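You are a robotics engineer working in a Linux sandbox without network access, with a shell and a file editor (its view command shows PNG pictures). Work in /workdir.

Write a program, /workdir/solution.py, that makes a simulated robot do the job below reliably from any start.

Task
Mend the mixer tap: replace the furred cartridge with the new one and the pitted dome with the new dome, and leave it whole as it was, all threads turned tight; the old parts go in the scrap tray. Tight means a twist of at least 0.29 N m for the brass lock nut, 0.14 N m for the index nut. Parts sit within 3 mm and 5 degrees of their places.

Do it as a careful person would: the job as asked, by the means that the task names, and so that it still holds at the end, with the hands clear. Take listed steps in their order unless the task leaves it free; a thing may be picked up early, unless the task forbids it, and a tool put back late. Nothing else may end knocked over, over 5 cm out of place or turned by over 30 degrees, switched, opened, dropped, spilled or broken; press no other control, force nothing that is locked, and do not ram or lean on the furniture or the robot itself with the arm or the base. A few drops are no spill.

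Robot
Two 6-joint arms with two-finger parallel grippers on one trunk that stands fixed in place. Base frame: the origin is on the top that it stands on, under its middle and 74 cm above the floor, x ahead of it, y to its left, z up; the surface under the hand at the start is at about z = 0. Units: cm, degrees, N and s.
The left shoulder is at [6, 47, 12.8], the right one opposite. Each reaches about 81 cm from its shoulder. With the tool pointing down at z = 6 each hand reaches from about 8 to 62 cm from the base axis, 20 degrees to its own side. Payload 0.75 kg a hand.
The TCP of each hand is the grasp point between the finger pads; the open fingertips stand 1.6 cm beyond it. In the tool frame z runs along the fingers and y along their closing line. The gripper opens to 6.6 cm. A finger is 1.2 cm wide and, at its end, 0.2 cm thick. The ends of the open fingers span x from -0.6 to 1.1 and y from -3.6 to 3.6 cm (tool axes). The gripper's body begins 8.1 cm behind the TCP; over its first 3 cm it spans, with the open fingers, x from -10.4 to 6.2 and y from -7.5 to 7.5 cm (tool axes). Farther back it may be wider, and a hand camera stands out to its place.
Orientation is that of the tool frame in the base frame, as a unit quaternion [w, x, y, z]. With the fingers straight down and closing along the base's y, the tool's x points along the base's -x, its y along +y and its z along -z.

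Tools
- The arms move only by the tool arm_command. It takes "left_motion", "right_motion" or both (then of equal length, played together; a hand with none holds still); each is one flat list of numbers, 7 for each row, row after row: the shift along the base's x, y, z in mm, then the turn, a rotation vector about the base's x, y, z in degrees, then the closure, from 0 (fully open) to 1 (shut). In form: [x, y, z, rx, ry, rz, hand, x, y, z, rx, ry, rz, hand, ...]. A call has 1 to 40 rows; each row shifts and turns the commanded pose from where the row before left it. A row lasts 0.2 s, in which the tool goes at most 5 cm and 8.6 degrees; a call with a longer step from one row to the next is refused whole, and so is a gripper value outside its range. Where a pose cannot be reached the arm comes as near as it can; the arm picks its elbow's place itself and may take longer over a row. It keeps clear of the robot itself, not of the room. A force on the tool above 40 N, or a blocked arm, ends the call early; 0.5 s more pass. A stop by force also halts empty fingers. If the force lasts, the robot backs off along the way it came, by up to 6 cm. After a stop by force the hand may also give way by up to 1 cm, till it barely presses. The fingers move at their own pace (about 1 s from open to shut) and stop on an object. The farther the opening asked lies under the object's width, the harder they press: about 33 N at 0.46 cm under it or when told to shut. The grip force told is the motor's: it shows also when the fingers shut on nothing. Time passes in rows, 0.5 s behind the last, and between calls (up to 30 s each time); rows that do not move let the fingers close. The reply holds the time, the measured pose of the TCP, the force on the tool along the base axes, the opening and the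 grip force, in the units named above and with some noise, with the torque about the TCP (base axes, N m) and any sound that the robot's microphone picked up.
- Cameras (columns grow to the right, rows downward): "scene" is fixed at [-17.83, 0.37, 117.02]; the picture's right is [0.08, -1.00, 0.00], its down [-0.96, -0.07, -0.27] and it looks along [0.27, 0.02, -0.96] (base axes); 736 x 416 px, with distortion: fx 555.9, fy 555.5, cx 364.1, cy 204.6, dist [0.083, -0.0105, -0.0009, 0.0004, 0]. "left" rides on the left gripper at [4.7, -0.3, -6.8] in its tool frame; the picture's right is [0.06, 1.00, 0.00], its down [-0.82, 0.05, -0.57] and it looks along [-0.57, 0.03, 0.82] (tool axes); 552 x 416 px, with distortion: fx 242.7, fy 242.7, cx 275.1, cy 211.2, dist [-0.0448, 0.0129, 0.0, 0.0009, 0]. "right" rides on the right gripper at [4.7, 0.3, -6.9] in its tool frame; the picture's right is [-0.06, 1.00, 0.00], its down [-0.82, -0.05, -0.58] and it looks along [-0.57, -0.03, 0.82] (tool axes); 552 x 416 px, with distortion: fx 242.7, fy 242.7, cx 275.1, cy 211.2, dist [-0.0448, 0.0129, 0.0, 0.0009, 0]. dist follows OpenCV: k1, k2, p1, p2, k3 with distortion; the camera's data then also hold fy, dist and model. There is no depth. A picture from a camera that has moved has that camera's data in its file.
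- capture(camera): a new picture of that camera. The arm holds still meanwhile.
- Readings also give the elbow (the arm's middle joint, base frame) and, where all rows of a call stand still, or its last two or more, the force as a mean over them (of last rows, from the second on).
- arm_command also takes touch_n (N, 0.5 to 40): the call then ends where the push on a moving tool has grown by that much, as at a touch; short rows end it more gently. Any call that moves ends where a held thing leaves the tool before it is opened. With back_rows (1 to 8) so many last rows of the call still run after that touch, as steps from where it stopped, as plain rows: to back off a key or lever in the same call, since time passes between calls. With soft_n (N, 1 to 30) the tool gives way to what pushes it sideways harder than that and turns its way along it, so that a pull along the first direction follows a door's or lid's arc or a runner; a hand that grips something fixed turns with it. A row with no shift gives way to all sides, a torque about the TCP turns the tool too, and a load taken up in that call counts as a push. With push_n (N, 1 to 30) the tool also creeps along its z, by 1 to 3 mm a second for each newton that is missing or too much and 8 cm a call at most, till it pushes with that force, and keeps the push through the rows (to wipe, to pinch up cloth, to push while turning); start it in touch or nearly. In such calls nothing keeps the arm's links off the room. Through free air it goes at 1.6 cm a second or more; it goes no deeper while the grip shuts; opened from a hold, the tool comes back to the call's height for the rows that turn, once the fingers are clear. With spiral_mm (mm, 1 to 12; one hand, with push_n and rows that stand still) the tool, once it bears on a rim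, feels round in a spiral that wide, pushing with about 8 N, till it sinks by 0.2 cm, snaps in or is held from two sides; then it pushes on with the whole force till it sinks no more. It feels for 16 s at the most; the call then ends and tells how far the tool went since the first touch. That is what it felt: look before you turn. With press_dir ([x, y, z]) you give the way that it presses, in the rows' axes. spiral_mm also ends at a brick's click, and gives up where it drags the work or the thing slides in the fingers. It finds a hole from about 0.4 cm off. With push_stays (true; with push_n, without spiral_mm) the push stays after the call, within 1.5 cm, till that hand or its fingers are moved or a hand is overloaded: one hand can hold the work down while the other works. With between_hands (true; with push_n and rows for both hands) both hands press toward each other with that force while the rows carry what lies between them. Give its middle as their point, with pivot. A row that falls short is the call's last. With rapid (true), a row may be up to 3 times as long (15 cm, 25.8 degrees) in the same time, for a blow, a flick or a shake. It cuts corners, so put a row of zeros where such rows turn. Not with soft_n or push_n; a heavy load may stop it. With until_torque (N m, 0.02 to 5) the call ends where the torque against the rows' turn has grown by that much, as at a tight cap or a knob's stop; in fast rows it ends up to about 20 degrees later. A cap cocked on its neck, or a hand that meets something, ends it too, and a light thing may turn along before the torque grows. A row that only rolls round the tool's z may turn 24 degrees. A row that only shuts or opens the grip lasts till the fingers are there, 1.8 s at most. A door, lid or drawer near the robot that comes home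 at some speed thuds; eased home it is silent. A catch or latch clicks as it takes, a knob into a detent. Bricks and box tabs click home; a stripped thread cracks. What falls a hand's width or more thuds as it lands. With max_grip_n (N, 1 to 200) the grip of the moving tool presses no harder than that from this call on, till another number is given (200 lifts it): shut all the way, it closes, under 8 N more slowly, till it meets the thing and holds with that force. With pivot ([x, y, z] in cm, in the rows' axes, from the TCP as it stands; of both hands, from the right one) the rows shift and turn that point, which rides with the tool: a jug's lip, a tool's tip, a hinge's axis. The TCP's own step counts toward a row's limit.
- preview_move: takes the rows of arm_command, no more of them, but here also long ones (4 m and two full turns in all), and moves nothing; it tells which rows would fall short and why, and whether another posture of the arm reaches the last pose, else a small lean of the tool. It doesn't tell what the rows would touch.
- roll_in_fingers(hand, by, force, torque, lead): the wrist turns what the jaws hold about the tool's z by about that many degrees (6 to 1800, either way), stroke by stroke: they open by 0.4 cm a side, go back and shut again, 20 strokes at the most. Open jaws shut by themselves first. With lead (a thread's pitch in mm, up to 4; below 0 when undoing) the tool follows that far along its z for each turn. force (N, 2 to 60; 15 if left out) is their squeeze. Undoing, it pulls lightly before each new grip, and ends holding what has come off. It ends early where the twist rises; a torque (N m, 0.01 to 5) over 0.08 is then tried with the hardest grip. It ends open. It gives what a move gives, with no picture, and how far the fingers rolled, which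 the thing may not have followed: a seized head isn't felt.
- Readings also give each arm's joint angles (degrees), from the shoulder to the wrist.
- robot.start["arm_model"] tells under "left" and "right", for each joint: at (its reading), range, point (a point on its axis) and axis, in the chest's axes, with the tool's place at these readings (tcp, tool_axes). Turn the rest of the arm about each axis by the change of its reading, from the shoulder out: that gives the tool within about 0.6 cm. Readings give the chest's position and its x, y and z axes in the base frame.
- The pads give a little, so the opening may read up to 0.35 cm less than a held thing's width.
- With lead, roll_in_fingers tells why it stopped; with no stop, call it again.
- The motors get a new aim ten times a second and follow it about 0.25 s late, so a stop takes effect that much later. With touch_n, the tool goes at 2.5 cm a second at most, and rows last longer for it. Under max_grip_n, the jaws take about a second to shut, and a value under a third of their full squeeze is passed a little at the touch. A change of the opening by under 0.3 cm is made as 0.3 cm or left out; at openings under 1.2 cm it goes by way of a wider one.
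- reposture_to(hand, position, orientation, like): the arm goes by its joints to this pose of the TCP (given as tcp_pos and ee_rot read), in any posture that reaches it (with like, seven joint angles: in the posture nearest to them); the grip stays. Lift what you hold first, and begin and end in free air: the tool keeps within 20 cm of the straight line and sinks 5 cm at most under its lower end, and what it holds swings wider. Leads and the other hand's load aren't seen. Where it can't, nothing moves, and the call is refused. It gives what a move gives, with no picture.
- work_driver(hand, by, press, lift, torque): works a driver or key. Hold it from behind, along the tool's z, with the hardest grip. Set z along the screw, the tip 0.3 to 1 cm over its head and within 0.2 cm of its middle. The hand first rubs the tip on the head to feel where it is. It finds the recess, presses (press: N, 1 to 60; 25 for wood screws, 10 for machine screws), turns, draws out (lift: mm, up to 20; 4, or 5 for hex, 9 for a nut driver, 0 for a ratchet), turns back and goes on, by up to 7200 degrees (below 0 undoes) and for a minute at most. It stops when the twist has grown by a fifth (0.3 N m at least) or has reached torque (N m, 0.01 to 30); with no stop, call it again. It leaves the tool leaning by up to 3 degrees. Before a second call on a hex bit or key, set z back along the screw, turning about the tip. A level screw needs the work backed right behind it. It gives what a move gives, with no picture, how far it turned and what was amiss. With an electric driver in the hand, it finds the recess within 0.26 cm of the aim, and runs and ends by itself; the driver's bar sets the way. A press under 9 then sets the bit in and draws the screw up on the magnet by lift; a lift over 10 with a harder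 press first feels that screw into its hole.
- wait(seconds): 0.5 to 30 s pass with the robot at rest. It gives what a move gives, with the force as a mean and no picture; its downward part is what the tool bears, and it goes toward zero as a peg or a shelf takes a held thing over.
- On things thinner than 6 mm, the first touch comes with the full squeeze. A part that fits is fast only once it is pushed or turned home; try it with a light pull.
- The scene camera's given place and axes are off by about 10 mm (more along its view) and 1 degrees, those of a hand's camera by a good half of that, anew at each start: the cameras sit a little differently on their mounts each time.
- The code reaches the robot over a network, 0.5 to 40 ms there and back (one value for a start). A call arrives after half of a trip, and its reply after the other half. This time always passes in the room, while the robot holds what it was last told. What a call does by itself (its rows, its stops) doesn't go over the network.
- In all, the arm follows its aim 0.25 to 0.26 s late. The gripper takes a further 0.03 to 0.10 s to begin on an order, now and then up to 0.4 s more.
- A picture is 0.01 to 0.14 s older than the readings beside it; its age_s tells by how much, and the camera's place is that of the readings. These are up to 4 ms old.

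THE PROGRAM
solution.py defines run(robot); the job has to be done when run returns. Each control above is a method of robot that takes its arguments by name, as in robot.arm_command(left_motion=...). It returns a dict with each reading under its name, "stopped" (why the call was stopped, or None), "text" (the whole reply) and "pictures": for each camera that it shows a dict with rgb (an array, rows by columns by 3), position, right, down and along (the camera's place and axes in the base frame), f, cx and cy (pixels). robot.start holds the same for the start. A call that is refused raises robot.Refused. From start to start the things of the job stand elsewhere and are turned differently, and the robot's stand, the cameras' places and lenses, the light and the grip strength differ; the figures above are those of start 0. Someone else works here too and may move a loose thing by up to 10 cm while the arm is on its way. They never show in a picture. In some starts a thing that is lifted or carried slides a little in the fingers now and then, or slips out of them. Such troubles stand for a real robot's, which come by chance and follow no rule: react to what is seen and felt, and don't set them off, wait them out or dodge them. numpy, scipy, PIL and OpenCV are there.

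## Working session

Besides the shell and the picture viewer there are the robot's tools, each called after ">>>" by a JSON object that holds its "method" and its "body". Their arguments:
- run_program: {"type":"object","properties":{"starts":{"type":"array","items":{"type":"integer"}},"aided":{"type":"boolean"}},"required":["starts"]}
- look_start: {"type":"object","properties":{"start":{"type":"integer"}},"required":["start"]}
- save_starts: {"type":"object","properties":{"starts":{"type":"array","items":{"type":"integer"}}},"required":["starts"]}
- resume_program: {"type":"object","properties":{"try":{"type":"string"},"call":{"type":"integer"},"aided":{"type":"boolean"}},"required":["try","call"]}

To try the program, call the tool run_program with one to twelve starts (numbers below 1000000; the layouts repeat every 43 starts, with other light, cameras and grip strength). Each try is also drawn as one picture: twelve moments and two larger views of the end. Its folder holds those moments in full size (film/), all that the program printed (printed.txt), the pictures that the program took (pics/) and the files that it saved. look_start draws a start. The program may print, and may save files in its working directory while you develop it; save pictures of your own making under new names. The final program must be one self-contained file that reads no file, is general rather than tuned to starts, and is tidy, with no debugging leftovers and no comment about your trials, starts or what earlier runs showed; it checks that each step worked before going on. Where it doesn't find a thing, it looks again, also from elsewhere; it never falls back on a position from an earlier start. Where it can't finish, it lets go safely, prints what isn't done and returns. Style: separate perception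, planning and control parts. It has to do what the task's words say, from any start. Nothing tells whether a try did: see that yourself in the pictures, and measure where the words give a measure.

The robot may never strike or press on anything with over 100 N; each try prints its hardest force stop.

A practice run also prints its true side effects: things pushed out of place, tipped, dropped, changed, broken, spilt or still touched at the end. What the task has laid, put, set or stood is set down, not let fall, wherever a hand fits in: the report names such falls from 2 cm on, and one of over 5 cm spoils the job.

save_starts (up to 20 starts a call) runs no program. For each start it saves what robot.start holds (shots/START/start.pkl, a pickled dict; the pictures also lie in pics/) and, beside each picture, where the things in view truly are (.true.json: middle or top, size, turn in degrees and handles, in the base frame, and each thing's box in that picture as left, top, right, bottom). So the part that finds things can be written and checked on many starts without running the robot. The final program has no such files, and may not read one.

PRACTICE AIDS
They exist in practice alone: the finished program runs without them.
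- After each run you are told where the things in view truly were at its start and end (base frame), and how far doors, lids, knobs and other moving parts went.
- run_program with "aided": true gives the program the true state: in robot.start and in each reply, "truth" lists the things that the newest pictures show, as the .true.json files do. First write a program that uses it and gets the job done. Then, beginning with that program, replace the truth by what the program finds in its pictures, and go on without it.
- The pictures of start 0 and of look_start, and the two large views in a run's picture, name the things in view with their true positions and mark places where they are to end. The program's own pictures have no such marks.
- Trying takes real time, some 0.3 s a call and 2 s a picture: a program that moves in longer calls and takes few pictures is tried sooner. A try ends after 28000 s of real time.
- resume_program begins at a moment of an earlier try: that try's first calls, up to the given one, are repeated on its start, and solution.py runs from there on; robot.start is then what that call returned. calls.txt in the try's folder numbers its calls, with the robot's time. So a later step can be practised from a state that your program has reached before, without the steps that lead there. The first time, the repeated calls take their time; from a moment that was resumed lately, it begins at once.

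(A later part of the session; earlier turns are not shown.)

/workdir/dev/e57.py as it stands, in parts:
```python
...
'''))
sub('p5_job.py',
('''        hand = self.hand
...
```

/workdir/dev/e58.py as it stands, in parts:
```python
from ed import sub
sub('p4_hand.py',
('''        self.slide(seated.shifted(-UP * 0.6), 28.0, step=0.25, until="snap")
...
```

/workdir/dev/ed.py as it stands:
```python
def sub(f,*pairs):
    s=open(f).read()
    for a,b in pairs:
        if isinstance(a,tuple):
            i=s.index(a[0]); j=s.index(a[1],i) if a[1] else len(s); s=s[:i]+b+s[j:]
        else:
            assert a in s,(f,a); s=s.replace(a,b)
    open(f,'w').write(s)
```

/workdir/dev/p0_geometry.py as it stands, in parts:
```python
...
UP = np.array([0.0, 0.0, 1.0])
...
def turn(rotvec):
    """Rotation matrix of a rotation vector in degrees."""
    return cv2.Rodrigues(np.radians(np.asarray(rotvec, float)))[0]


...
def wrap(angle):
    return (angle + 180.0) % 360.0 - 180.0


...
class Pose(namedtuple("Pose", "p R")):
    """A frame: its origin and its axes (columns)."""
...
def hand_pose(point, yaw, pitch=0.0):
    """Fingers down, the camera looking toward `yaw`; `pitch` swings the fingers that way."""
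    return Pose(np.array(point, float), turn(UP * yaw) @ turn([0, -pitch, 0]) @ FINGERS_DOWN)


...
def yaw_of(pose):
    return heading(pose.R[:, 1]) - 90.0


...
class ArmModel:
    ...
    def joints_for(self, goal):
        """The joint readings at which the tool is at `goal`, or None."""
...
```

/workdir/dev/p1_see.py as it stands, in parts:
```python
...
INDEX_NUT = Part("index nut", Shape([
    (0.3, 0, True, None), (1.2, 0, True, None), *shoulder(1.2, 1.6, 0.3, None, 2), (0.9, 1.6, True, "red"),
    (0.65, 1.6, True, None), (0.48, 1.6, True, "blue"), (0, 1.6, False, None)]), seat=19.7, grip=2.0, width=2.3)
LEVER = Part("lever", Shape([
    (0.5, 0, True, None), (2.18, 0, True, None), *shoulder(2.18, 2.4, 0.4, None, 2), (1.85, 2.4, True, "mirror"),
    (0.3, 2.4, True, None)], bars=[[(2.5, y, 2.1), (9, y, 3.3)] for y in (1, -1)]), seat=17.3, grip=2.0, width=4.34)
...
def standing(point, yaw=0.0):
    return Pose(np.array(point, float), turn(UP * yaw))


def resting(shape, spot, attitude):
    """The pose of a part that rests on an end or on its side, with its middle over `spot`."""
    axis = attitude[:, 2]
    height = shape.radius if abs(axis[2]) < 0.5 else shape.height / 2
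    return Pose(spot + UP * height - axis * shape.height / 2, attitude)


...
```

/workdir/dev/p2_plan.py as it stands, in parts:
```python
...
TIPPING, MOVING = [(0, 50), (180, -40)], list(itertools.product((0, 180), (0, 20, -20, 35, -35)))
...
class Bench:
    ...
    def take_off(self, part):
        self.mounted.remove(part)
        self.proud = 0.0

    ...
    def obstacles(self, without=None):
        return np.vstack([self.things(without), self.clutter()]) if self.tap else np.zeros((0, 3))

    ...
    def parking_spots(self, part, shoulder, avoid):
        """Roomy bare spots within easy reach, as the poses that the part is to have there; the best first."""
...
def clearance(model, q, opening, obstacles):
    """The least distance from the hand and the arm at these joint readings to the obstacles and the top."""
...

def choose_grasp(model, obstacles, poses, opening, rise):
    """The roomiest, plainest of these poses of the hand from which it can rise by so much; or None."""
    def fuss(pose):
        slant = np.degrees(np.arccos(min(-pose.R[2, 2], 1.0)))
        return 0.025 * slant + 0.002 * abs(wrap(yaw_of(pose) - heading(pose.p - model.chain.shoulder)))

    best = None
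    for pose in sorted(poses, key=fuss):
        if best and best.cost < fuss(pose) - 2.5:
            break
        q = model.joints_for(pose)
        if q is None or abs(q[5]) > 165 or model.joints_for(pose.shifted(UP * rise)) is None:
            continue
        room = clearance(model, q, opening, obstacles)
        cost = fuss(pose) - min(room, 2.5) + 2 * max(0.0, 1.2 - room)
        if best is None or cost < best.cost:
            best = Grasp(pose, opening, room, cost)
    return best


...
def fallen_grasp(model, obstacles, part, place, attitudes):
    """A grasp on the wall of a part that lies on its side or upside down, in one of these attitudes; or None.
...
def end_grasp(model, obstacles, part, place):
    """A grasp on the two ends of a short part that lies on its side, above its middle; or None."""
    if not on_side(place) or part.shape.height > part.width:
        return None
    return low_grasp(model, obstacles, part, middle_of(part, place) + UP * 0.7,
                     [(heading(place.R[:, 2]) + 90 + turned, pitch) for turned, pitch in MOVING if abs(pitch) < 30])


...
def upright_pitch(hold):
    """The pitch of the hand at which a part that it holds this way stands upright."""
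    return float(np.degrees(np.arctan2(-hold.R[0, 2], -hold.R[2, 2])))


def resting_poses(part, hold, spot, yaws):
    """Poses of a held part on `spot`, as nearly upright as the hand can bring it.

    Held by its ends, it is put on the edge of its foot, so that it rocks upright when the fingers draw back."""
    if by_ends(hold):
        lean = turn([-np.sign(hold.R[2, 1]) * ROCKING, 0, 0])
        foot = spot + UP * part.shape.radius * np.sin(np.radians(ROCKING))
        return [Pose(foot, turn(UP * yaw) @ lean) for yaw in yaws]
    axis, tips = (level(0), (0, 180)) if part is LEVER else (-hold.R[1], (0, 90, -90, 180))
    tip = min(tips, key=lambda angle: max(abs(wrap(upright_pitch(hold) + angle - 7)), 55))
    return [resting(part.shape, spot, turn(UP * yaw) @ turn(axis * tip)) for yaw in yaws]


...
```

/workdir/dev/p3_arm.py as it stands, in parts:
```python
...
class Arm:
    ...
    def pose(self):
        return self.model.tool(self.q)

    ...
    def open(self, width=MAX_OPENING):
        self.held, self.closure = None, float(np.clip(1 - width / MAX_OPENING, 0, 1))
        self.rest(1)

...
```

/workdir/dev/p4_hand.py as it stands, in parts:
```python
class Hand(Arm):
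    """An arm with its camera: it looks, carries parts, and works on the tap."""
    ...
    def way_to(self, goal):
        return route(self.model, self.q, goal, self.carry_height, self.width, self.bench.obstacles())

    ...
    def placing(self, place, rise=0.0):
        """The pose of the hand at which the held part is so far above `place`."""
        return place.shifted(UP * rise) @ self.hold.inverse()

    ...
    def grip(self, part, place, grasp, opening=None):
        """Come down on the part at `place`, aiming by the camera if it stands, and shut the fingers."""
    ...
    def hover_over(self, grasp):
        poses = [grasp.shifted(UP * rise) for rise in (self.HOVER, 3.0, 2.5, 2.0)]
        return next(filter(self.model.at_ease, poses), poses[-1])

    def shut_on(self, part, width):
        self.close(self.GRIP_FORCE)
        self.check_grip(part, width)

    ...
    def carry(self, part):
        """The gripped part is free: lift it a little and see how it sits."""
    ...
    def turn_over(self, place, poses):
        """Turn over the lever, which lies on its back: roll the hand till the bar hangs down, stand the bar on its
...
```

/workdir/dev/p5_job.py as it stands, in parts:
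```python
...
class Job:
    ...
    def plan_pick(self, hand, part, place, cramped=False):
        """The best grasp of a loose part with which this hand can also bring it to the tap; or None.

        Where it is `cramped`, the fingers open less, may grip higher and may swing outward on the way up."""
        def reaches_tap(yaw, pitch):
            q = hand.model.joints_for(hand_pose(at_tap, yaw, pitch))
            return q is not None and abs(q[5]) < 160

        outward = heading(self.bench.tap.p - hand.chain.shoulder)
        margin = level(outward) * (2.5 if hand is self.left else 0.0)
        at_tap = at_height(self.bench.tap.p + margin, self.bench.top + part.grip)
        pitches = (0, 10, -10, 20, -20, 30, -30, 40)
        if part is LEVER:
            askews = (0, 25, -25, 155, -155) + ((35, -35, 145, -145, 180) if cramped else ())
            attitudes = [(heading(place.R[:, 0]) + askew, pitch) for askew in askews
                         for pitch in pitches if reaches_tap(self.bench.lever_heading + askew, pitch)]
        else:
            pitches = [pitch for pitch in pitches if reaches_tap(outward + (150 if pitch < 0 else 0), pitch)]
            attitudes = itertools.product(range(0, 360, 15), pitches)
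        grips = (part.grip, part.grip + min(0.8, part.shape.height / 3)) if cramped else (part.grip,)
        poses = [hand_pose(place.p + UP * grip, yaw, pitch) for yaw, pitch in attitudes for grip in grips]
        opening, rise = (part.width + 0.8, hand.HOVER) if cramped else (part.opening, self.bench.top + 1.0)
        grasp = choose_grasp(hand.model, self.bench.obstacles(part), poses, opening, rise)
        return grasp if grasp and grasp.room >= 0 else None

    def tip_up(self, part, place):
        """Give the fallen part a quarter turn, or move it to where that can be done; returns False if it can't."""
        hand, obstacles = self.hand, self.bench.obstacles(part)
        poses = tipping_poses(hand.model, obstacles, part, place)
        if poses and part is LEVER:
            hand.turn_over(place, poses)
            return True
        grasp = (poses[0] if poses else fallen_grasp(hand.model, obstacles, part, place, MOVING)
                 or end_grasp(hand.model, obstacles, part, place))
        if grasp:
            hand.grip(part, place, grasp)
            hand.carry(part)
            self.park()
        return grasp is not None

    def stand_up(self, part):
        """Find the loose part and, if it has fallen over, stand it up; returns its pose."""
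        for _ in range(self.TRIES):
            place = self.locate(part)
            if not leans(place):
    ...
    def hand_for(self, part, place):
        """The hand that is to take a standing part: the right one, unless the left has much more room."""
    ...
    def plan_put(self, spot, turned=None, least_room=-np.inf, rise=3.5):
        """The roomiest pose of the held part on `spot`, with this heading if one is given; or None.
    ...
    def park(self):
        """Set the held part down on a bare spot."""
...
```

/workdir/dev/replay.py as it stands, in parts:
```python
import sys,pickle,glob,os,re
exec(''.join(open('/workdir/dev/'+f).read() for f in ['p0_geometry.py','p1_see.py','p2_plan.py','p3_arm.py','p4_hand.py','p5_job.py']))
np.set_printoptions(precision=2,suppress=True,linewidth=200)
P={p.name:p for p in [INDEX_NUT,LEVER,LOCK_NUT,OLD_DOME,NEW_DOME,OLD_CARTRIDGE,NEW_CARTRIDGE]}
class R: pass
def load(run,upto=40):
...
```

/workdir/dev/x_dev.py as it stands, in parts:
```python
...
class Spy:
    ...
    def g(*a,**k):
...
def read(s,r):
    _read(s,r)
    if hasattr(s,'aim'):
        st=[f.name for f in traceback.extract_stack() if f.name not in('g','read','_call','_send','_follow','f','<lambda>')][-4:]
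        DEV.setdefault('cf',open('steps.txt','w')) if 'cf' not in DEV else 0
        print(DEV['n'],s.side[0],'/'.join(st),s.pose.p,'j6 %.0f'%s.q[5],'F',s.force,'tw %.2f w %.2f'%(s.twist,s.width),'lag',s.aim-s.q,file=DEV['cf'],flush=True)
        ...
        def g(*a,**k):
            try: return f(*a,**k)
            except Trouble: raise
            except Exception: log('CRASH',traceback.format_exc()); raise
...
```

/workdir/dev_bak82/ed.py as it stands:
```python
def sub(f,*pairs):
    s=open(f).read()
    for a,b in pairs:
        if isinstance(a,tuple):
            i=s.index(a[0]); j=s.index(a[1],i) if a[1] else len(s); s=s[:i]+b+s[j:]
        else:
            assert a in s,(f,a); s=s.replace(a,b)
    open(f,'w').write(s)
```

```bash
cd /workdir/runs/087_start489 && cat printed.txt; grep -n "TROUBLE\|plan_pick\|USE\|find_fallen\|admits\|inspect\|fallen_grasp\|end_grasp" log.txt | tail -60
```

```text
The part left the fingers; trying again.
The part left the fingers; trying again.
The fingers don't hold the index nut; trying again.
The fingers don't hold the index nut; trying again.
There is no room to put the index nut down; trying again.
There is no room to put the index nut down; trying again.
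Stopped: there is no room to put the index nut down. Not done: taking off the index nut, taking off the lever, scrapping the pitted dome, taking off the lock nut, scrapping the furred cartridge, fitting the new cartridge, tightening the lock nut, fitting the new dome, fitting the lever, tightening the index nut, checking the scrap tray.
In bringing the hand clear: there is no room to put the index nut down.
29: 163   inspect -> True index nut hold [ 0.05 -0.02  1.99] pitch -0.1 s0.79
35: 169    !! TROUBLE in set_down the part left the fingers p [ 12.99 -22.83  13.8 ] w 0.0
46: 203      find_fallen [29, 30, 31] [ 17.43 -24.07   0.  ] [ 17.29 -24.16   1.41]/y-180/t0 s0.57 all ['0.00', '0.18', '0.57'] mid [ 17.29 -24.16   0.61] [] 1s OK
47: 203      admits index nut [ 17.29 -24.16   1.41]/y-180/t0 0.00 -> True
49: 203     fallen_grasp 2 [ 16.7  -23.57   1.86]/y-225/t40
53: 224     inspect -> True index nut hold [0.57 0.01 0.64] pitch 140.3 s0.70
58: 233       inspect -> True index nut hold [ 0.55 -0.01  0.69] pitch 145.2 s0.66
64: 271      find_fallen [38, 39, 40] [ 13.27 -22.93   0.  ] [ 13.73 -23.15   1.09]/side151 s0.37 all ['0.00', '0.37', '0.32'] mid [ 13.03 -22.76   1.09] [] 1s OK
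65: 271      admits index nut [ 13.73 -23.15   1.09]/side151 0.00 -> True
67: 271     fallen_grasp 2 [ 12.12 -22.26   1.86]/y-209/t40
71: 290     inspect -> True index nut hold [ 0.48 -0.04  3.61] pitch 56.0 s0.51
76: 299       inspect -> True index nut hold [1.58 0.01 1.71] pitch 70.8 s0.51
110: 415      find_fallen [73, 74, 75] [ 14.25 -23.28   0.  ] [ 14.22 -23.35   1.39]/y-180/t0 s0.57 all ['0.00', '0.28', '0.57'] mid [ 14.22 -23.35   0.59] [] 1s OK
111: 415      admits index nut [ 14.22 -23.35   1.39]/y-180/t0 0.00 -> True
113: 415     fallen_grasp 2 [ 13.8  -22.63   1.86]/y-240/t40
117: 431     inspect -> True index nut hold [0.45 0.01 0.64] pitch 144.9 s0.63
123: 438       !! TROUBLE in set_down the part left the fingers p [ 12.06 -22.39   5.33] w 0.0
134: 471      find_fallen [83, 84, 85] [ 16.02 -24.98   0.  ] [ 15.94 -25.03   1.41]/y-180/t0 s0.58 all ['0.00', '0.22', '0.58'] mid [ 15.94 -25.03   0.61] [] 2s OK
135: 471      admits index nut [ 15.94 -25.03   1.41]/y-180/t0 0.00 -> True
137: 471     fallen_grasp 2 [ 15.53 -24.31   1.86]/y-240/t40
141: 489     inspect -> True index nut hold [0.53 0.   0.62] pitch 140.5 s0.56
146: 498       inspect -> True index nut hold [ 0.46 -0.    0.75] pitch 145.6 s0.67
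152: 536      find_fallen [92, 93, 94] [ 12.58 -23.96   0.  ] [ 12.11 -24.7    1.27]/side71 s0.34 all ['0.00', '0.34', '0.30'] mid [ 12.37 -23.94   1.27] [] 1s OK
153: 536      admits index nut [ 12.11 -24.7    1.27]/side71 0.00 -> True
155: 536     fallen_grasp 2 None
156: 536     fallen_grasp 10 [ 12.52 -23.52   2.27]/y71/t0
160: 548      !! TROUBLE in grip the fingers don't hold the index nut p [ 12.54 -23.49   2.33] w 1.55
171: 581      find_fallen [100, 101, 102] [ 12.55 -24.18   0.  ] [ 12.2  -24.95   1.3 ]/side79 s0.33 all ['0.00', '0.33', '0.26'] mid [ 12.36 -24.16   1.3 ] [] 2s OK
172: 581      admits index nut [ 12.2  -24.95   1.3 ]/side79 0.00 -> True
174: 581     fallen_grasp 2 None
175: 581     fallen_grasp 10 [ 12.44 -23.72   2.3 ]/y79/t0
179: 592      !! TROUBLE in grip the fingers don't hold the index nut p [ 12.42 -23.74   2.21] w 1.55
190: 625      find_fallen [108, 109, 110] [ 12.52 -24.24   0.  ] [ 13.18 -24.41   1.37]/side169 s0.34 all ['0.00', '0.34', '0.31'] mid [ 12.4  -24.26   1.37] [] 2s OK
191: 625      admits index nut [ 13.18 -24.41   1.37]/side169 0.00 -> True
193: 625     fallen_grasp 2 [ 11.38 -24.06   1.98]/y-191/t40
197: 643     inspect -> True index nut hold [1.32 0.06 0.78] pitch 56.6 s0.76
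213: 643      !! TROUBLE in park there is no room to put the index nut down p [ 11.27 -24.07   5.63] w 2.27
230: 643    !! TROUBLE in park there is no room to put the index nut down p [ 11.27 -24.07   5.63] w 2.27
247: 643    !! TROUBLE in park there is no room to put the index nut down p [ 11.27 -24.07   5.63] w 2.27
264: 643   !! TROUBLE in park there is no room to put the index nut down p [ 11.27 -24.07   5.63] w 2.27
```

```bash
cd /workdir/dev && cp -r /workdir/dev /workdir/dev_bak87 && cat > e90.py <<'EOF'
from ed import sub
sub('p4_hand.py',('''    def shut_on(self, part, width):''','''    def gets_over(self, grasp):
        return bool(self.way_to(self.hover_over(grasp)))

    def shut_on(self, part, width):'''))
sub('p5_job.py',('''        return grasp if grasp and grasp.room >= 0 else None
''','''        return grasp if grasp and grasp.room >= 0 and hand.gets_over(grasp.pose) else None
'''),('''        if poses and part is LEVER:
            hand.turn_over(place, poses)
            return True
        grasp = (poses[0] if poses else fallen_grasp(hand.model, obstacles, part, place, MOVING)
                 or end_grasp(hand.model, obstacles, part, place))
        if grasp:
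            hand.grip(part, place, grasp)
            hand.carry(part)
            self.park()
        return grasp is not None
''','''        grasp = (poses[0] if poses else fallen_grasp(hand.model, obstacles, part, place, MOVING)
                 or end_grasp(hand.model, obstacles, part, place))
        if not (grasp and hand.gets_over(grasp)):
            return False
        if poses and part is LEVER:
            hand.turn_over(place, poses)
        else:
            hand.grip(part, place, grasp)
            hand.carry(part)
            self.park()
        return True
'''))
EOF
python3 e90.py; grep -n "def reaching" -A22 p0_geometry.py; grep -n "def by_ends" -B12 -A25 p*.py | head -80; grep -n " TAP " ../runs/087_start484/log.txt ../runs/087_start489/log.txt
```

```text
254:    def reaching(self, pose, bend=Chain.BENT_ELBOW):
255-        """`pose` with the fingers swung outward as far as it takes to reach it, or None.
256-
257-        If that can be done, the elbow is to be bent by at least `bend` there."""
258-        axis = level(heading(pose.p - self.chain.shoulder) - 90)
259-        reached = None
260-        for lean in range(0, 51, 5):
261-            option = Pose(pose.p, turn(axis * lean) @ pose.R)
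262-            q = self.joints_for(option)
263-            if q is not None and q[2] >= bend:
264-                return option
265-            if q is not None:
266-                reached = reached or option
267-        return reached
268-
269-    def line(self, q, goal, step):
270-        """Joint readings along the straight way from `q` to `goal`, or None."""
271-        end = self.joints_for(goal)
272-        if end is None:
273-            return None
274-        first, last = (self.tool(np.r_[joints[:5], 0.0]) for joints in (q, end))
275-        swing = rotvec_of(last.R @ first.R.T)
276-        turning = np.linalg.norm(swing) + abs(end[5] - q[5])
p0_geometry.py-98-    return Pose(np.array(point, float), turn(UP * yaw) @ turn([0, -pitch, 0]) @ FINGERS_DOWN)
p0_geometry.py-99-
p0_geometry.py-100-
p0_geometry.py-101-def leans(pose):
p0_geometry.py-102-    """Whether a part at this pose is clearly off the upright."""
p0_geometry.py-103-    return pose.R[2, 2] < np.cos(np.radians(5.0))
p0_geometry.py-104-
p0_geometry.py-105-
p0_geometry.py-106-def on_side(pose):
p0_geometry.py-107-    return abs(pose.R[2, 2]) < 0.5
p0_geometry.py-108-
p0_geometry.py-109-
p0_geometry.py:110:def by_ends(hold):
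p0_geometry.py-111-    """Whether the fingers close along the axis of a part that has this pose in the hand."""
p0_geometry.py-112-    return abs(hold.R[1, 2]) > 0.7
p0_geometry.py-113-
p0_geometry.py-114-
p0_geometry.py-115-def yaw_of(pose):
p0_geometry.py-116-    return heading(pose.R[:, 1]) - 90.0
p0_geometry.py-117-
p0_geometry.py-118-
p0_geometry.py-119-class Chain:
p0_geometry.py-120-    """Kinematics of one arm, from the robot's own description; both arms count their angles alike."""
p0_geometry.py-121-
p0_geometry.py-122-    JOINTS = [0, 1, 3, 4, 5, 6]
p0_geometry.py-123-    STRAIGHT_ELBOW, BENT_ELBOW, STRAIGHT_WRIST = 14.0, 26.0, 12.0
p0_geometry.py-124-
p0_geometry.py-125-    def __init__(self, start, side):
p0_geometry.py-126-        self.side = side
p0_geometry.py-127-        model = start["arm_model"][side]
p0_geometry.py-128-        chest = np.array(start["chest position"], float)
p0_geometry.py-129-        mirror = np.sign(model["axis"][0][2])
p0_geometry.py-130-        self.signs = np.array([mirror, 1, 1, mirror, 1, mirror])
p0_geometry.py-131-        self.zero = np.array(model["at"])[self.JOINTS] * self.signs
p0_geometry.py-132-        self.limits = np.sort(np.array(model["range"])[self.JOINTS] * self.signs[:, None])
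p0_geometry.py-133-        self.points = np.array(model["point"])[self.JOINTS] + chest
p0_geometry.py-134-        self.axes = unit(np.array(model["axis"])[self.JOINTS]) * self.signs[:, None]
p0_geometry.py-135-        across = unit(np.cross(self.axes[5], model["tool_axes"][0]))
../runs/087_start484/log.txt:14:  66 TAP [24.08  0.17  0.  ]/-0 true None lever 119.2 tray [ 20.97 -30.93   0.  ]/61 None [('new cartridge', array([ 24.58, -13.71,  -0.08]), None), ('new dome', array([ 48.45, -16.48,  -0.01]), None)]
../runs/087_start489/log.txt:14:  66 TAP [18.87 -4.83  0.  ]/0 true None lever 120.0 tray [ 23.5  -36.08   0.  ]/102 None [('new cartridge', array([ 27.7 , -23.14,  -0.09]), None), ('new dome', array([ 28.11, -14.25,  -0.08]), None)]
```

```bash
cd /workdir/dev && cat > t30.py <<'EOF'
exec(open('/workdir/dev/replay.py').read())
import time
job,view=load('087_start484',110)
b=job.bench
for xy in [(-7.5,13.4),(-7.5,-13.4),(-10,8),(-10,-8),(-3,0),(0,20),(-5,25),(10,25),(25,20)]:
    place=standing((*xy,0)); b.loose[INDEX_NUT]=place
    if INDEX_NUT in b.mounted: b.take_off(INDEX_NUT)
    t=time.time()
    r=job.plan_pick(job.right,INDEX_NUT,place); l=job.plan_pick(job.left,INDEX_NUT,place)
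    f=lambda g: g and '%.0f/%.0f room %.1f'%(yaw_of(g.pose),np.degrees(np.arccos(-g.pose.R[2,2])),g.room)
    print(xy,'right',f(r),'left',f(l),job.hand_for(INDEX_NUT,place).side,'%.1fs'%(time.time()-t))
EOF
python3 t30.py
```

```text
(-7.5, 13.4) right None left -105/10 room 3.0 left 4.1s
(-7.5, -13.4) right None left None right 6.9s
(-10, 8) right None left None right 6.4s
(-10, -8) right None left None right 6.1s
(-3, 0) right None left None right 6.1s
(0, 20) right None left -105/10 room 7.1 left 3.0s
(-5, 25) right None left -120/10 room 7.8 left 3.1s
(10, 25) right None left -75/10 room 6.5 left 3.1s
(25, 20) right None left -60/10 room 3.6 left 3.0s
```

```bash
cd /workdir/dev && cat > t31.py <<'EOF'
exec(open('/workdir/dev/replay.py').read())
import time, multiprocessing as mp
job,view=load('087_start484',110)
b=job.bench
b.take_off(INDEX_NUT)
go=Hand.gets_over
def one(a):
    part,xy=a; part=P[part]
    place=standing((*xy,0)); old=b.loose.get(part); b.loose[part]=place
    out=[]
    for h in (job.right,):
        Hand.gets_over=lambda s,g:True
        r=job.plan_pick(h,part,place)
        out.append('.' if r is None else 'o' if go(h,r.pose) else 'X')
    if old is None: del b.loose[part]
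    else: b.loose[part]=old
    return ''.join(out)
xs=range(-12,60,6); ys=range(24,-72,-6)
with mp.Pool(os.cpu_count()) as pool:
    res=pool.map(one,[('index nut',(x,y)) for x in xs for y in ys])
print(os.cpu_count()); print('    ',*['%3d'%y for y in ys])
for i,x in enumerate(xs): print('%3d '%x,*['%3s'%r for r in res[i*len(ys):(i+1)*len(ys)]])
EOF
OMP_NUM_THREADS=1 timeout 550 python3 t31.py
```

```text
2
      24  18  12   6   0  -6 -12 -18 -24 -30 -36 -42 -48 -54 -60 -66
-12    .   .   X   X   X   X   X   o   o   o   o   o   X   X   X   X
 -6    .   .   X   .   .   X   X   o   o   o   o   .   X   X   X   o
  0    .   o   .   .   .   .   o   o   o   o   o   .   .   X   X   o
  6    .   o   o   .   o   o   o   o   o   o   .   .   .   .   o   o
 12    .   o   o   o   o   o   o   o   o   o   o   X   .   .   .   o
 18    .   .   .   .   o   o   o   o   o   o   o   o   o   o   o   o
 24    .   .   .   .   .   .   o   o   o   o   o   o   o   o   o   o
 30    .   .   .   .   .   .   o   o   o   o   o   o   o   o   o   o
 36    .   .   o   o   .   o   o   o   o   o   o   o   o   o   o   o
 42    .   .   .   o   o   o   o   o   o   o   o   o   o   o   o   o
 48    .   .   .   .   o   o   .   .   o   o   o   o   o   o   o   o
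 54    .   .   .   .   o   o   o   o   o   o   o   o   o   o   o   o
```

```bash
cd /workdir/dev && cat > e91.py <<'EOF'
from ed import sub
sub('p2_plan.py',('''def choose_grasp(model, obstacles, poses, opening, rise):
    """The roomiest, plainest of these poses of the hand from which it can rise by so much; or None."""
''','''def choose_grasp(model, obstacles, poses, opening, rise, usable=bool):
    """The roomiest, plainest of these poses of the hand that is `usable` and lets it rise by so much; or None."""
'''),('''        if best is None or cost < best.cost:
            best = Grasp''','''        if (best is None or cost < best.cost) and usable(pose):
            best = Grasp'''))
sub('p5_job.py',('''        grasp = choose_grasp(hand.model, self.bench.obstacles(part), poses, opening, rise)
        return grasp if grasp and grasp.room >= 0 and hand.gets_over(grasp.pose) else None
''','''        grasp = choose_grasp(hand.model, self.bench.obstacles(part), poses, opening, rise, hand.gets_over)
        return grasp if grasp and grasp.room >= 0 else None
'''))
EOF
python3 e91.py; grep -n "^class Pose\|^Pose" -A6 p0_geometry.py | head -20; cat > t31.py <<'EOF'
exec(open('/workdir/dev/replay.py').read())
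import time, multiprocessing as mp
job,view=load('087_start484',110)
b=job.bench
b.take_off(INDEX_NUT)
def one(a):
    part,xy=a; part=P[part]
    place=standing((*xy,0)); old=b.loose.get(part); b.loose[part]=place
    t=time.process_time(); r=job.plan_pick(job.right,part,place)
    del b.loose[part]
    return ('.' if r is None else 'o')+'%.0f'%(time.process_time()-t)
xs=range(-12,20,6); ys=range(24,-72,-6)
with mp.Pool(os.cpu_count()) as pool:
    res=pool.map(one,[('index nut',(x,y)) for x in xs for y in ys])
print('    ',*['%3d'%y for y in ys])
for i,x in enumerate(xs): print('%3d '%x,*['%3s'%r for r in res[i*len(ys):(i+1)*len(ys)]])
EOF
OMP_NUM_THREADS=1 timeout 550 python3 t31.py; python3 t30.py
```

```text
77:class Pose(namedtuple("Pose", "p R")):
78-    """A frame: its origin and its axes (columns)."""
79-
80-    def __matmul__(self, other):
81-        return Pose(self.p + self.R @ other.p, self.R @ other.R)
82-
83-    def inverse(self):
      24  18  12   6   0  -6 -12 -18 -24 -30 -36 -42 -48 -54 -60 -66
-12   .1  .1 .10 .21 .56 o51  o1  o0  o0  o0  o0  o0 .31 .38 .43 .45
 -6   .1  .2  .4 .30 .56 o22  o1  o0  o0  o0  o0 .36 .30 .37 .44  o0
  0   .1  o2  .2  .2  .1  .2  o1  o0  o0  o0  o1 .38 .33 .33 .43  o0
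  6   .2  o1  o2  .2  o2  o1  o0  o0  o0  o0  .1 .30 .14 .35  o2  o0
 12   .1  o2  o2  o1  o1  o0  o0  o0  o0  o1  o1 .35 .31 .35  .1  o1
 18   .1  .2  .2  .2  o2  o1  o1  o1  o1  o1  o1  o1  o1  o1  o0  o1
Still running in the background as job /tmp/bash_jobs.1000/790a30cc4f84 (pid 15544).
```

```bash
cat /tmp/bash_jobs.1000/790a30cc4f84/stdout | tail -9; cd /workdir/dev; grep -n "^def resting" -A8 p1_see.py p0_geometry.py; grep -h "inspect -> True" ../runs/0[78]*/log.txt | awk '{for(i=1;i<=NF;i++) if($i=="pitch" && ($(i+1)>44 || $(i+1)<-36)) print}' | sed 's/^ *[0-9]* *inspect -> True //' | cut -c1-70 | grep "nut" | sort | head -120
```

```text
82-
83-    def inverse(self):
      24  18  12   6   0  -6 -12 -18 -24 -30 -36 -42 -48 -54 -60 -66
-12   .1  .1 .10 .21 .56 o51  o1  o0  o0  o0  o0  o0 .31 .38 .43 .45
 -6   .1  .2  .4 .30 .56 o22  o1  o0  o0  o0  o0 .36 .30 .37 .44  o0
  0   .1  o2  .2  .2  .1  .2  o1  o0  o0  o0  o1 .38 .33 .33 .43  o0
  6   .2  o1  o2  .2  o2  o1  o0  o0  o0  o0  .1 .30 .14 .35  o2  o0
 12   .1  o2  o2  o1  o1  o0  o0  o0  o0  o1  o1 .35 .31 .35  .1  o1
 18   .1  .2  .2  .2  o2  o1  o1  o1  o1  o1  o1  o1  o1  o1  o0  o1
p1_see.py:245:def resting(shape, spot, attitude):
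p1_see.py-246-    """The pose of a part that rests on an end or on its side, with its middle over `spot`."""
p1_see.py-247-    axis = attitude[:, 2]
p1_see.py-248-    height = shape.radius if abs(axis[2]) < 0.5 else shape.height / 2
p1_see.py-249-    return Pose(spot + UP * height - axis * shape.height / 2, attitude)
p1_see.py-250-
p1_see.py-251-
p1_see.py-252-def drawn(view, shape, pose):
p1_see.py-253-    """The part's outline at `pose`: points in its own frame, their pixels and the normals there."""
index nut hold [ 0.26 -0.02  0.95] pitch -121.2 s0.69 TRUE [ 36.3 -19.
index nut hold [ 0.28 -0.01  0.9 ] pitch -120.7 s0.67 TRUE [ 30.1 -11.
index nut hold [ 0.46 -0.    0.75] pitch 145.6 s0.67
index nut hold [ 0.48 -0.04  3.61] pitch 56.0 s0.51
index nut hold [ 0.53 -0.03  0.62] pitch 144.2 s0.68
index nut hold [ 0.55 -0.01  0.69] pitch 145.2 s0.66
index nut hold [ 0.57 -0.01  0.63] pitch 144.2 s0.80
index nut hold [ 0.76 -0.04  2.04] pitch 54.8 s0.68 TRUE [ 50.1 -33.2 
index nut hold [ 1.07 -0.01  1.28] pitch 53.5 s0.72 TRUE [ 47.5 -24.4 
index nut hold [ 1.18 -0.01  1.79] pitch 57.4 s0.55
index nut hold [ 1.35 -0.06  1.21] pitch 53.2 s0.73 TRUE [ 10.  -11.2 
index nut hold [-0.21  0.07  0.85] pitch -131.1 s0.45 TRUE [30.3 -7.2 
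index nut hold [-0.26  0.02  0.84] pitch -130.1 s0.68 TRUE [  9.9 -11.
index nut hold [-0.26  0.03  1.73] pitch -38.8 s0.83 TRUE [ 36.5 -19.5
index nut hold [-0.35  0.03  1.78] pitch -40.7 s0.76 TRUE [ 36.  -20. 
index nut hold [0.01 0.02 1.77] pitch -38.7 s0.73 TRUE [ 18.8 -12.8   
index nut hold [0.45 0.01 0.64] pitch 144.9 s0.63
index nut hold [0.53 0.   0.62] pitch 140.5 s0.56
index nut hold [0.57 0.01 0.64] pitch 140.3 s0.70
index nut hold [1.15 0.01 1.94] pitch 57.5 s0.53
index nut hold [1.3  0.14 1.32] pitch 53.0 s0.47 TRUE [ 10.  -11.9   3
index nut hold [1.32 0.06 0.78] pitch 56.6 s0.76
index nut hold [1.58 0.01 1.71] pitch 70.8 s0.51
lock nut hold [ 0.   -1.65  2.27] pitch -59.7 s0.32 TRUE [  6.8 -11.1 
lock nut hold [ 0.31 -1.74  1.36] pitch -129.1 s0.75 TRUE [ 34.8 -23. 
lock nut hold [ 0.34 -1.71  1.3 ] pitch -136.1 s0.60 TRUE [ 40.4 -21.8
lock nut hold [ 1.47  0.   -0.3 ] pitch 139.5 s0.67 TRUE [33.3 -9.4  3
lock nut hold [ 1.47  0.   -0.51] pitch 143.3 s0.75 TRUE [  8.1 -16.9 
lock nut hold [ 1.47 -0.   -0.49] pitch 143.2 s0.68 TRUE [ 17.3 -24.1 
lock nut hold [ 1.47 -0.05  2.  ] pitch 48.2 s0.88 TRUE [ 17.3 -24.2  
lock nut hold [ 1.56 -0.   -0.35] pitch 134.4 s0.71 TRUE [ 40.2 -27.  
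lock nut hold [ 1.58 -0.    2.05] pitch 50.9 s0.87 TRUE [ 40.3 -27.3  
lock nut hold [ 1.59 -0.03  1.86] pitch 49.2 s0.83 TRUE [  6.5 -11.7  
lock nut hold [ 1.71 -0.03  2.21] pitch 49.9 s0.88 TRUE [ 17.6 -24.   
lock nut hold [ 1.75 -0.02  2.02] pitch 50.1 s0.82 TRUE [ 17.7 -24.1  
lock nut hold [-0.81  0.03  2.11] pitch -41.5 s0.85 TRUE [ 45.7 -37.7 
lock nut hold [-0.83  0.02  2.53] pitch -41.6 s0.86 TRUE [ 9.  16.9  2
lock nut hold [-0.87  0.01  2.44] pitch -43.3 s0.72 TRUE [18.6 18.9  3
lock nut hold [-0.88  0.02  2.06] pitch -42.9 s0.75 TRUE [ 45.9 -38.1 
lock nut hold [-0.92  0.01  0.13] pitch -125.6 s0.81 TRUE [ 8.4 17.2  
lock nut hold [-0.93  0.01  0.14] pitch -125.5 s0.76 TRUE [23.6 28.9  
lock nut hold [-0.99 -0.02  2.34] pitch -41.4 s0.81 TRUE [ 12.5 -11.5 
lock nut hold [-1.03  0.    2.09] pitch -41.8 s0.84 TRUE [ 39.  -21.3 
lock nut hold [-1.03 -0.03  2.73] pitch -42.5 s0.82 TRUE [ 35.7 -30.1 
lock nut hold [-1.07 -0.01  2.03] pitch -42.5 s0.83 TRUE [ 41.7 -22.5 
lock nut hold [-1.46  0.    0.93] pitch -89.1 s0.73 TRUE [ 45.7 -38.  
lock nut hold [-1.46 -0.    0.93] pitch -89.1 s0.73 TRUE [ 46.  -37.7 
lock nut hold [1.56 0.   1.95] pitch 50.4 s0.88 TRUE [ 28.  -18.5   2.
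lock nut hold [1.56 0.   2.2 ] pitch 49.3 s0.74 TRUE [ 32.4 -16.6   3.
lock nut hold [1.58 0.01 2.02] pitch 50.5 s0.80 TRUE [ 39.7 -26.4   2.
lock nut hold [1.58 0.01 2.22] pitch 50.4 s0.88 TRUE [ 36.3 -30.2   3.
lock nut hold [1.61 0.01 1.83] pitch 49.2 s0.89 TRUE [  7.  -12.    3.
lock nut hold [1.69 0.   1.91] pitch 50.2 s0.75 TRUE [ 50.  -36.8   2.
lock nut hold [1.8  0.   1.94] pitch 53.9 s0.83 TRUE [ 50.1 -39.3   3.
lock nut hold [1.82 0.01 0.22] pitch 109.9 s0.74 TRUE [  7.1 -10.4   3
lock nut hold [1.86 0.   0.38] pitch 106.1 s0.71 TRUE [  7.1 -12.    2
lock nut hold [1.99 0.01 0.84] pitch 90.8 s0.58 TRUE [ 45.6 -38.    3.
lock nut hold [1.99 0.02 0.83] pitch 90.8 s0.58 TRUE [ 32.9 -21.9   4.
```

```bash
cat /tmp/bash_jobs.1000/790a30cc4f84/stdout | tail -9; kill -- -$(cat /tmp/bash_jobs.1000/790a30cc4f84/pid); cd /workdir/dev && cat > e92.py <<'EOF'
from ed import sub
sub('p2_plan.py',('''    return [resting(part.shape, spot, turn(UP * yaw) @ turn(axis * tip)) for yaw in yaws]
''','''    if part is not LEVER:  # it is left to rock down the last few degrees, or the hand's body would meet the top
        tip -= max(wrap(upright_pitch(hold) + tip) - 52, 0)
    return [resting(part.shape, spot, turn(UP * yaw) @ turn(axis * tip)) for yaw in yaws]
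'''))
EOF
python3 e92.py; cat > t32.py <<'EOF'
exec(open('/workdir/dev/replay.py').read())
job,view=load('087_start489',40)
b=job.bench; h=job.right
b.take_off(INDEX_NUT); h.part=INDEX_NUT
spot=b.parking_spots(INDEX_NUT,h.chain.shoulder,[])[0].p
for p,pitch in [((1.32,.06,.78),56.6),((1.4,.06,.7),61.5),((1.58,0,1.71),70.8),((.46,0,.75),145.6),((.46,0,.75),151),((.26,0,.95),-121),((-.26,0,1.73),-39),((-.5,0,1.2),-47),((0,0,2),0)]:
    h.hold=Pose(np.array(p),hand_pose((0,0,0),0,pitch).R.T)
    pl=job.plan_put(spot,None,0.3)
    if pl is None: print(p,pitch,None); continue
    g=h.placing(pl)
    print(p,'%.1f'%upright_pitch(h.hold),'-> tilt %.1f'%np.degrees(np.arccos(pl.R[2,2])),'hand slant %.1f'%np.degrees(np.arccos(-g.R[2,2])),'room %.2f'%clearance(h.model,h.model.joints_for(g),3.5,b.obstacles()))
EOF
python3 t32.py
```

```text
82-
83-    def inverse(self):
      24  18  12   6   0  -6 -12 -18 -24 -30 -36 -42 -48 -54 -60 -66
-12   .1  .1 .10 .21 .56 o51  o1  o0  o0  o0  o0  o0 .31 .38 .43 .45
 -6   .1  .2  .4 .30 .56 o22  o1  o0  o0  o0  o0 .36 .30 .37 .44  o0
  0   .1  o2  .2  .2  .1  .2  o1  o0  o0  o0  o1 .38 .33 .33 .43  o0
  6   .2  o1  o2  .2  o2  o1  o0  o0  o0  o0  .1 .30 .14 .35  o2  o0
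 12   .1  o2  o2  o1  o1  o0  o0  o0  o0  o1  o1 .35 .31 .35  .1  o1
 18   .1  .2  .2  .2  o2  o1  o1  o1  o1  o1  o1  o1  o1  o1  o0  o1
(1.32, 0.06, 0.78) 56.6 -> tilt 4.6 hand slant 52.0 room 0.87
(1.4, 0.06, 0.7) 61.5 -> tilt 9.5 hand slant 52.0 room 0.89
(1.58, 0, 1.71) 70.8 -> tilt 90.0 hand slant 19.2 room 4.03
(0.46, 0, 0.75) 145.6 -> tilt 93.6 hand slant 52.0 room 1.42
(0.46, 0, 0.75) 151.0 -> tilt 99.0 hand slant 52.0 room 1.49
(0.26, 0, 0.95) -121.0 -> tilt 90.0 hand slant 31.0 room 2.54
(-0.26, 0, 1.73) -39.0 -> tilt 0.0 hand slant 39.0 room 1.50
(-0.5, 0, 1.2) -47 None
(0, 0, 2) -0.0 -> tilt 0.0 hand slant 0.0 room 4.80
```

```bash
cd /workdir/dev && cat > e93.py <<'EOF'
from ed import sub
sub('p2_plan.py',('''        tip -= max(wrap(upright_pitch(hold) + tip) - 52, 0)
''','''        pitch = wrap(upright_pitch(hold) + tip)
        tip += np.clip(pitch, -40, 52) - pitch
'''))
EOF
python3 e93.py; python3 t32.py; sed -i 's/for xy in \[.*/for xy in [(-7.5,13.4),(-7.5,-13.4),(0,20)]:/' t30.py; timeout 400 python3 -u t30.py
```

```text
(1.32, 0.06, 0.78) 56.6 -> tilt 4.6 hand slant 52.0 room 0.87
(1.4, 0.06, 0.7) 61.5 -> tilt 9.5 hand slant 52.0 room 0.89
(1.58, 0, 1.71) 70.8 -> tilt 90.0 hand slant 19.2 room 4.03
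(0.46, 0, 0.75) 145.6 -> tilt 93.6 hand slant 52.0 room 1.42
(0.46, 0, 0.75) 151.0 -> tilt 99.0 hand slant 52.0 room 1.49
(0.26, 0, 0.95) -121.0 -> tilt 90.0 hand slant 31.0 room 2.54
(-0.26, 0, 1.73) -39.0 -> tilt 0.0 hand slant 39.0 room 1.50
(-0.5, 0, 1.2) -47.0 -> tilt 7.0 hand slant 40.0 room 0.98
(0, 0, 2) -0.0 -> tilt 0.0 hand slant 0.0 room 4.80
(-7.5, 13.4) right -210/40 room 0.8 left -105/10 room 3.0 left 12.7s
(-7.5, -13.4) right -210/0 room 4.4 left -150/40 room 0.8 right 9.6s
(0, 20) right None left -105/10 room 7.1 left 3.2s
```

```bash
cd /workdir/dev && awk 'length>120' p[0-5]*.py; ./mk.sh p0_geometry.py p1_see.py p2_plan.py p3_arm.py p4_hand.py p5_job.py x_dev.py
```

```text
(no output)
```

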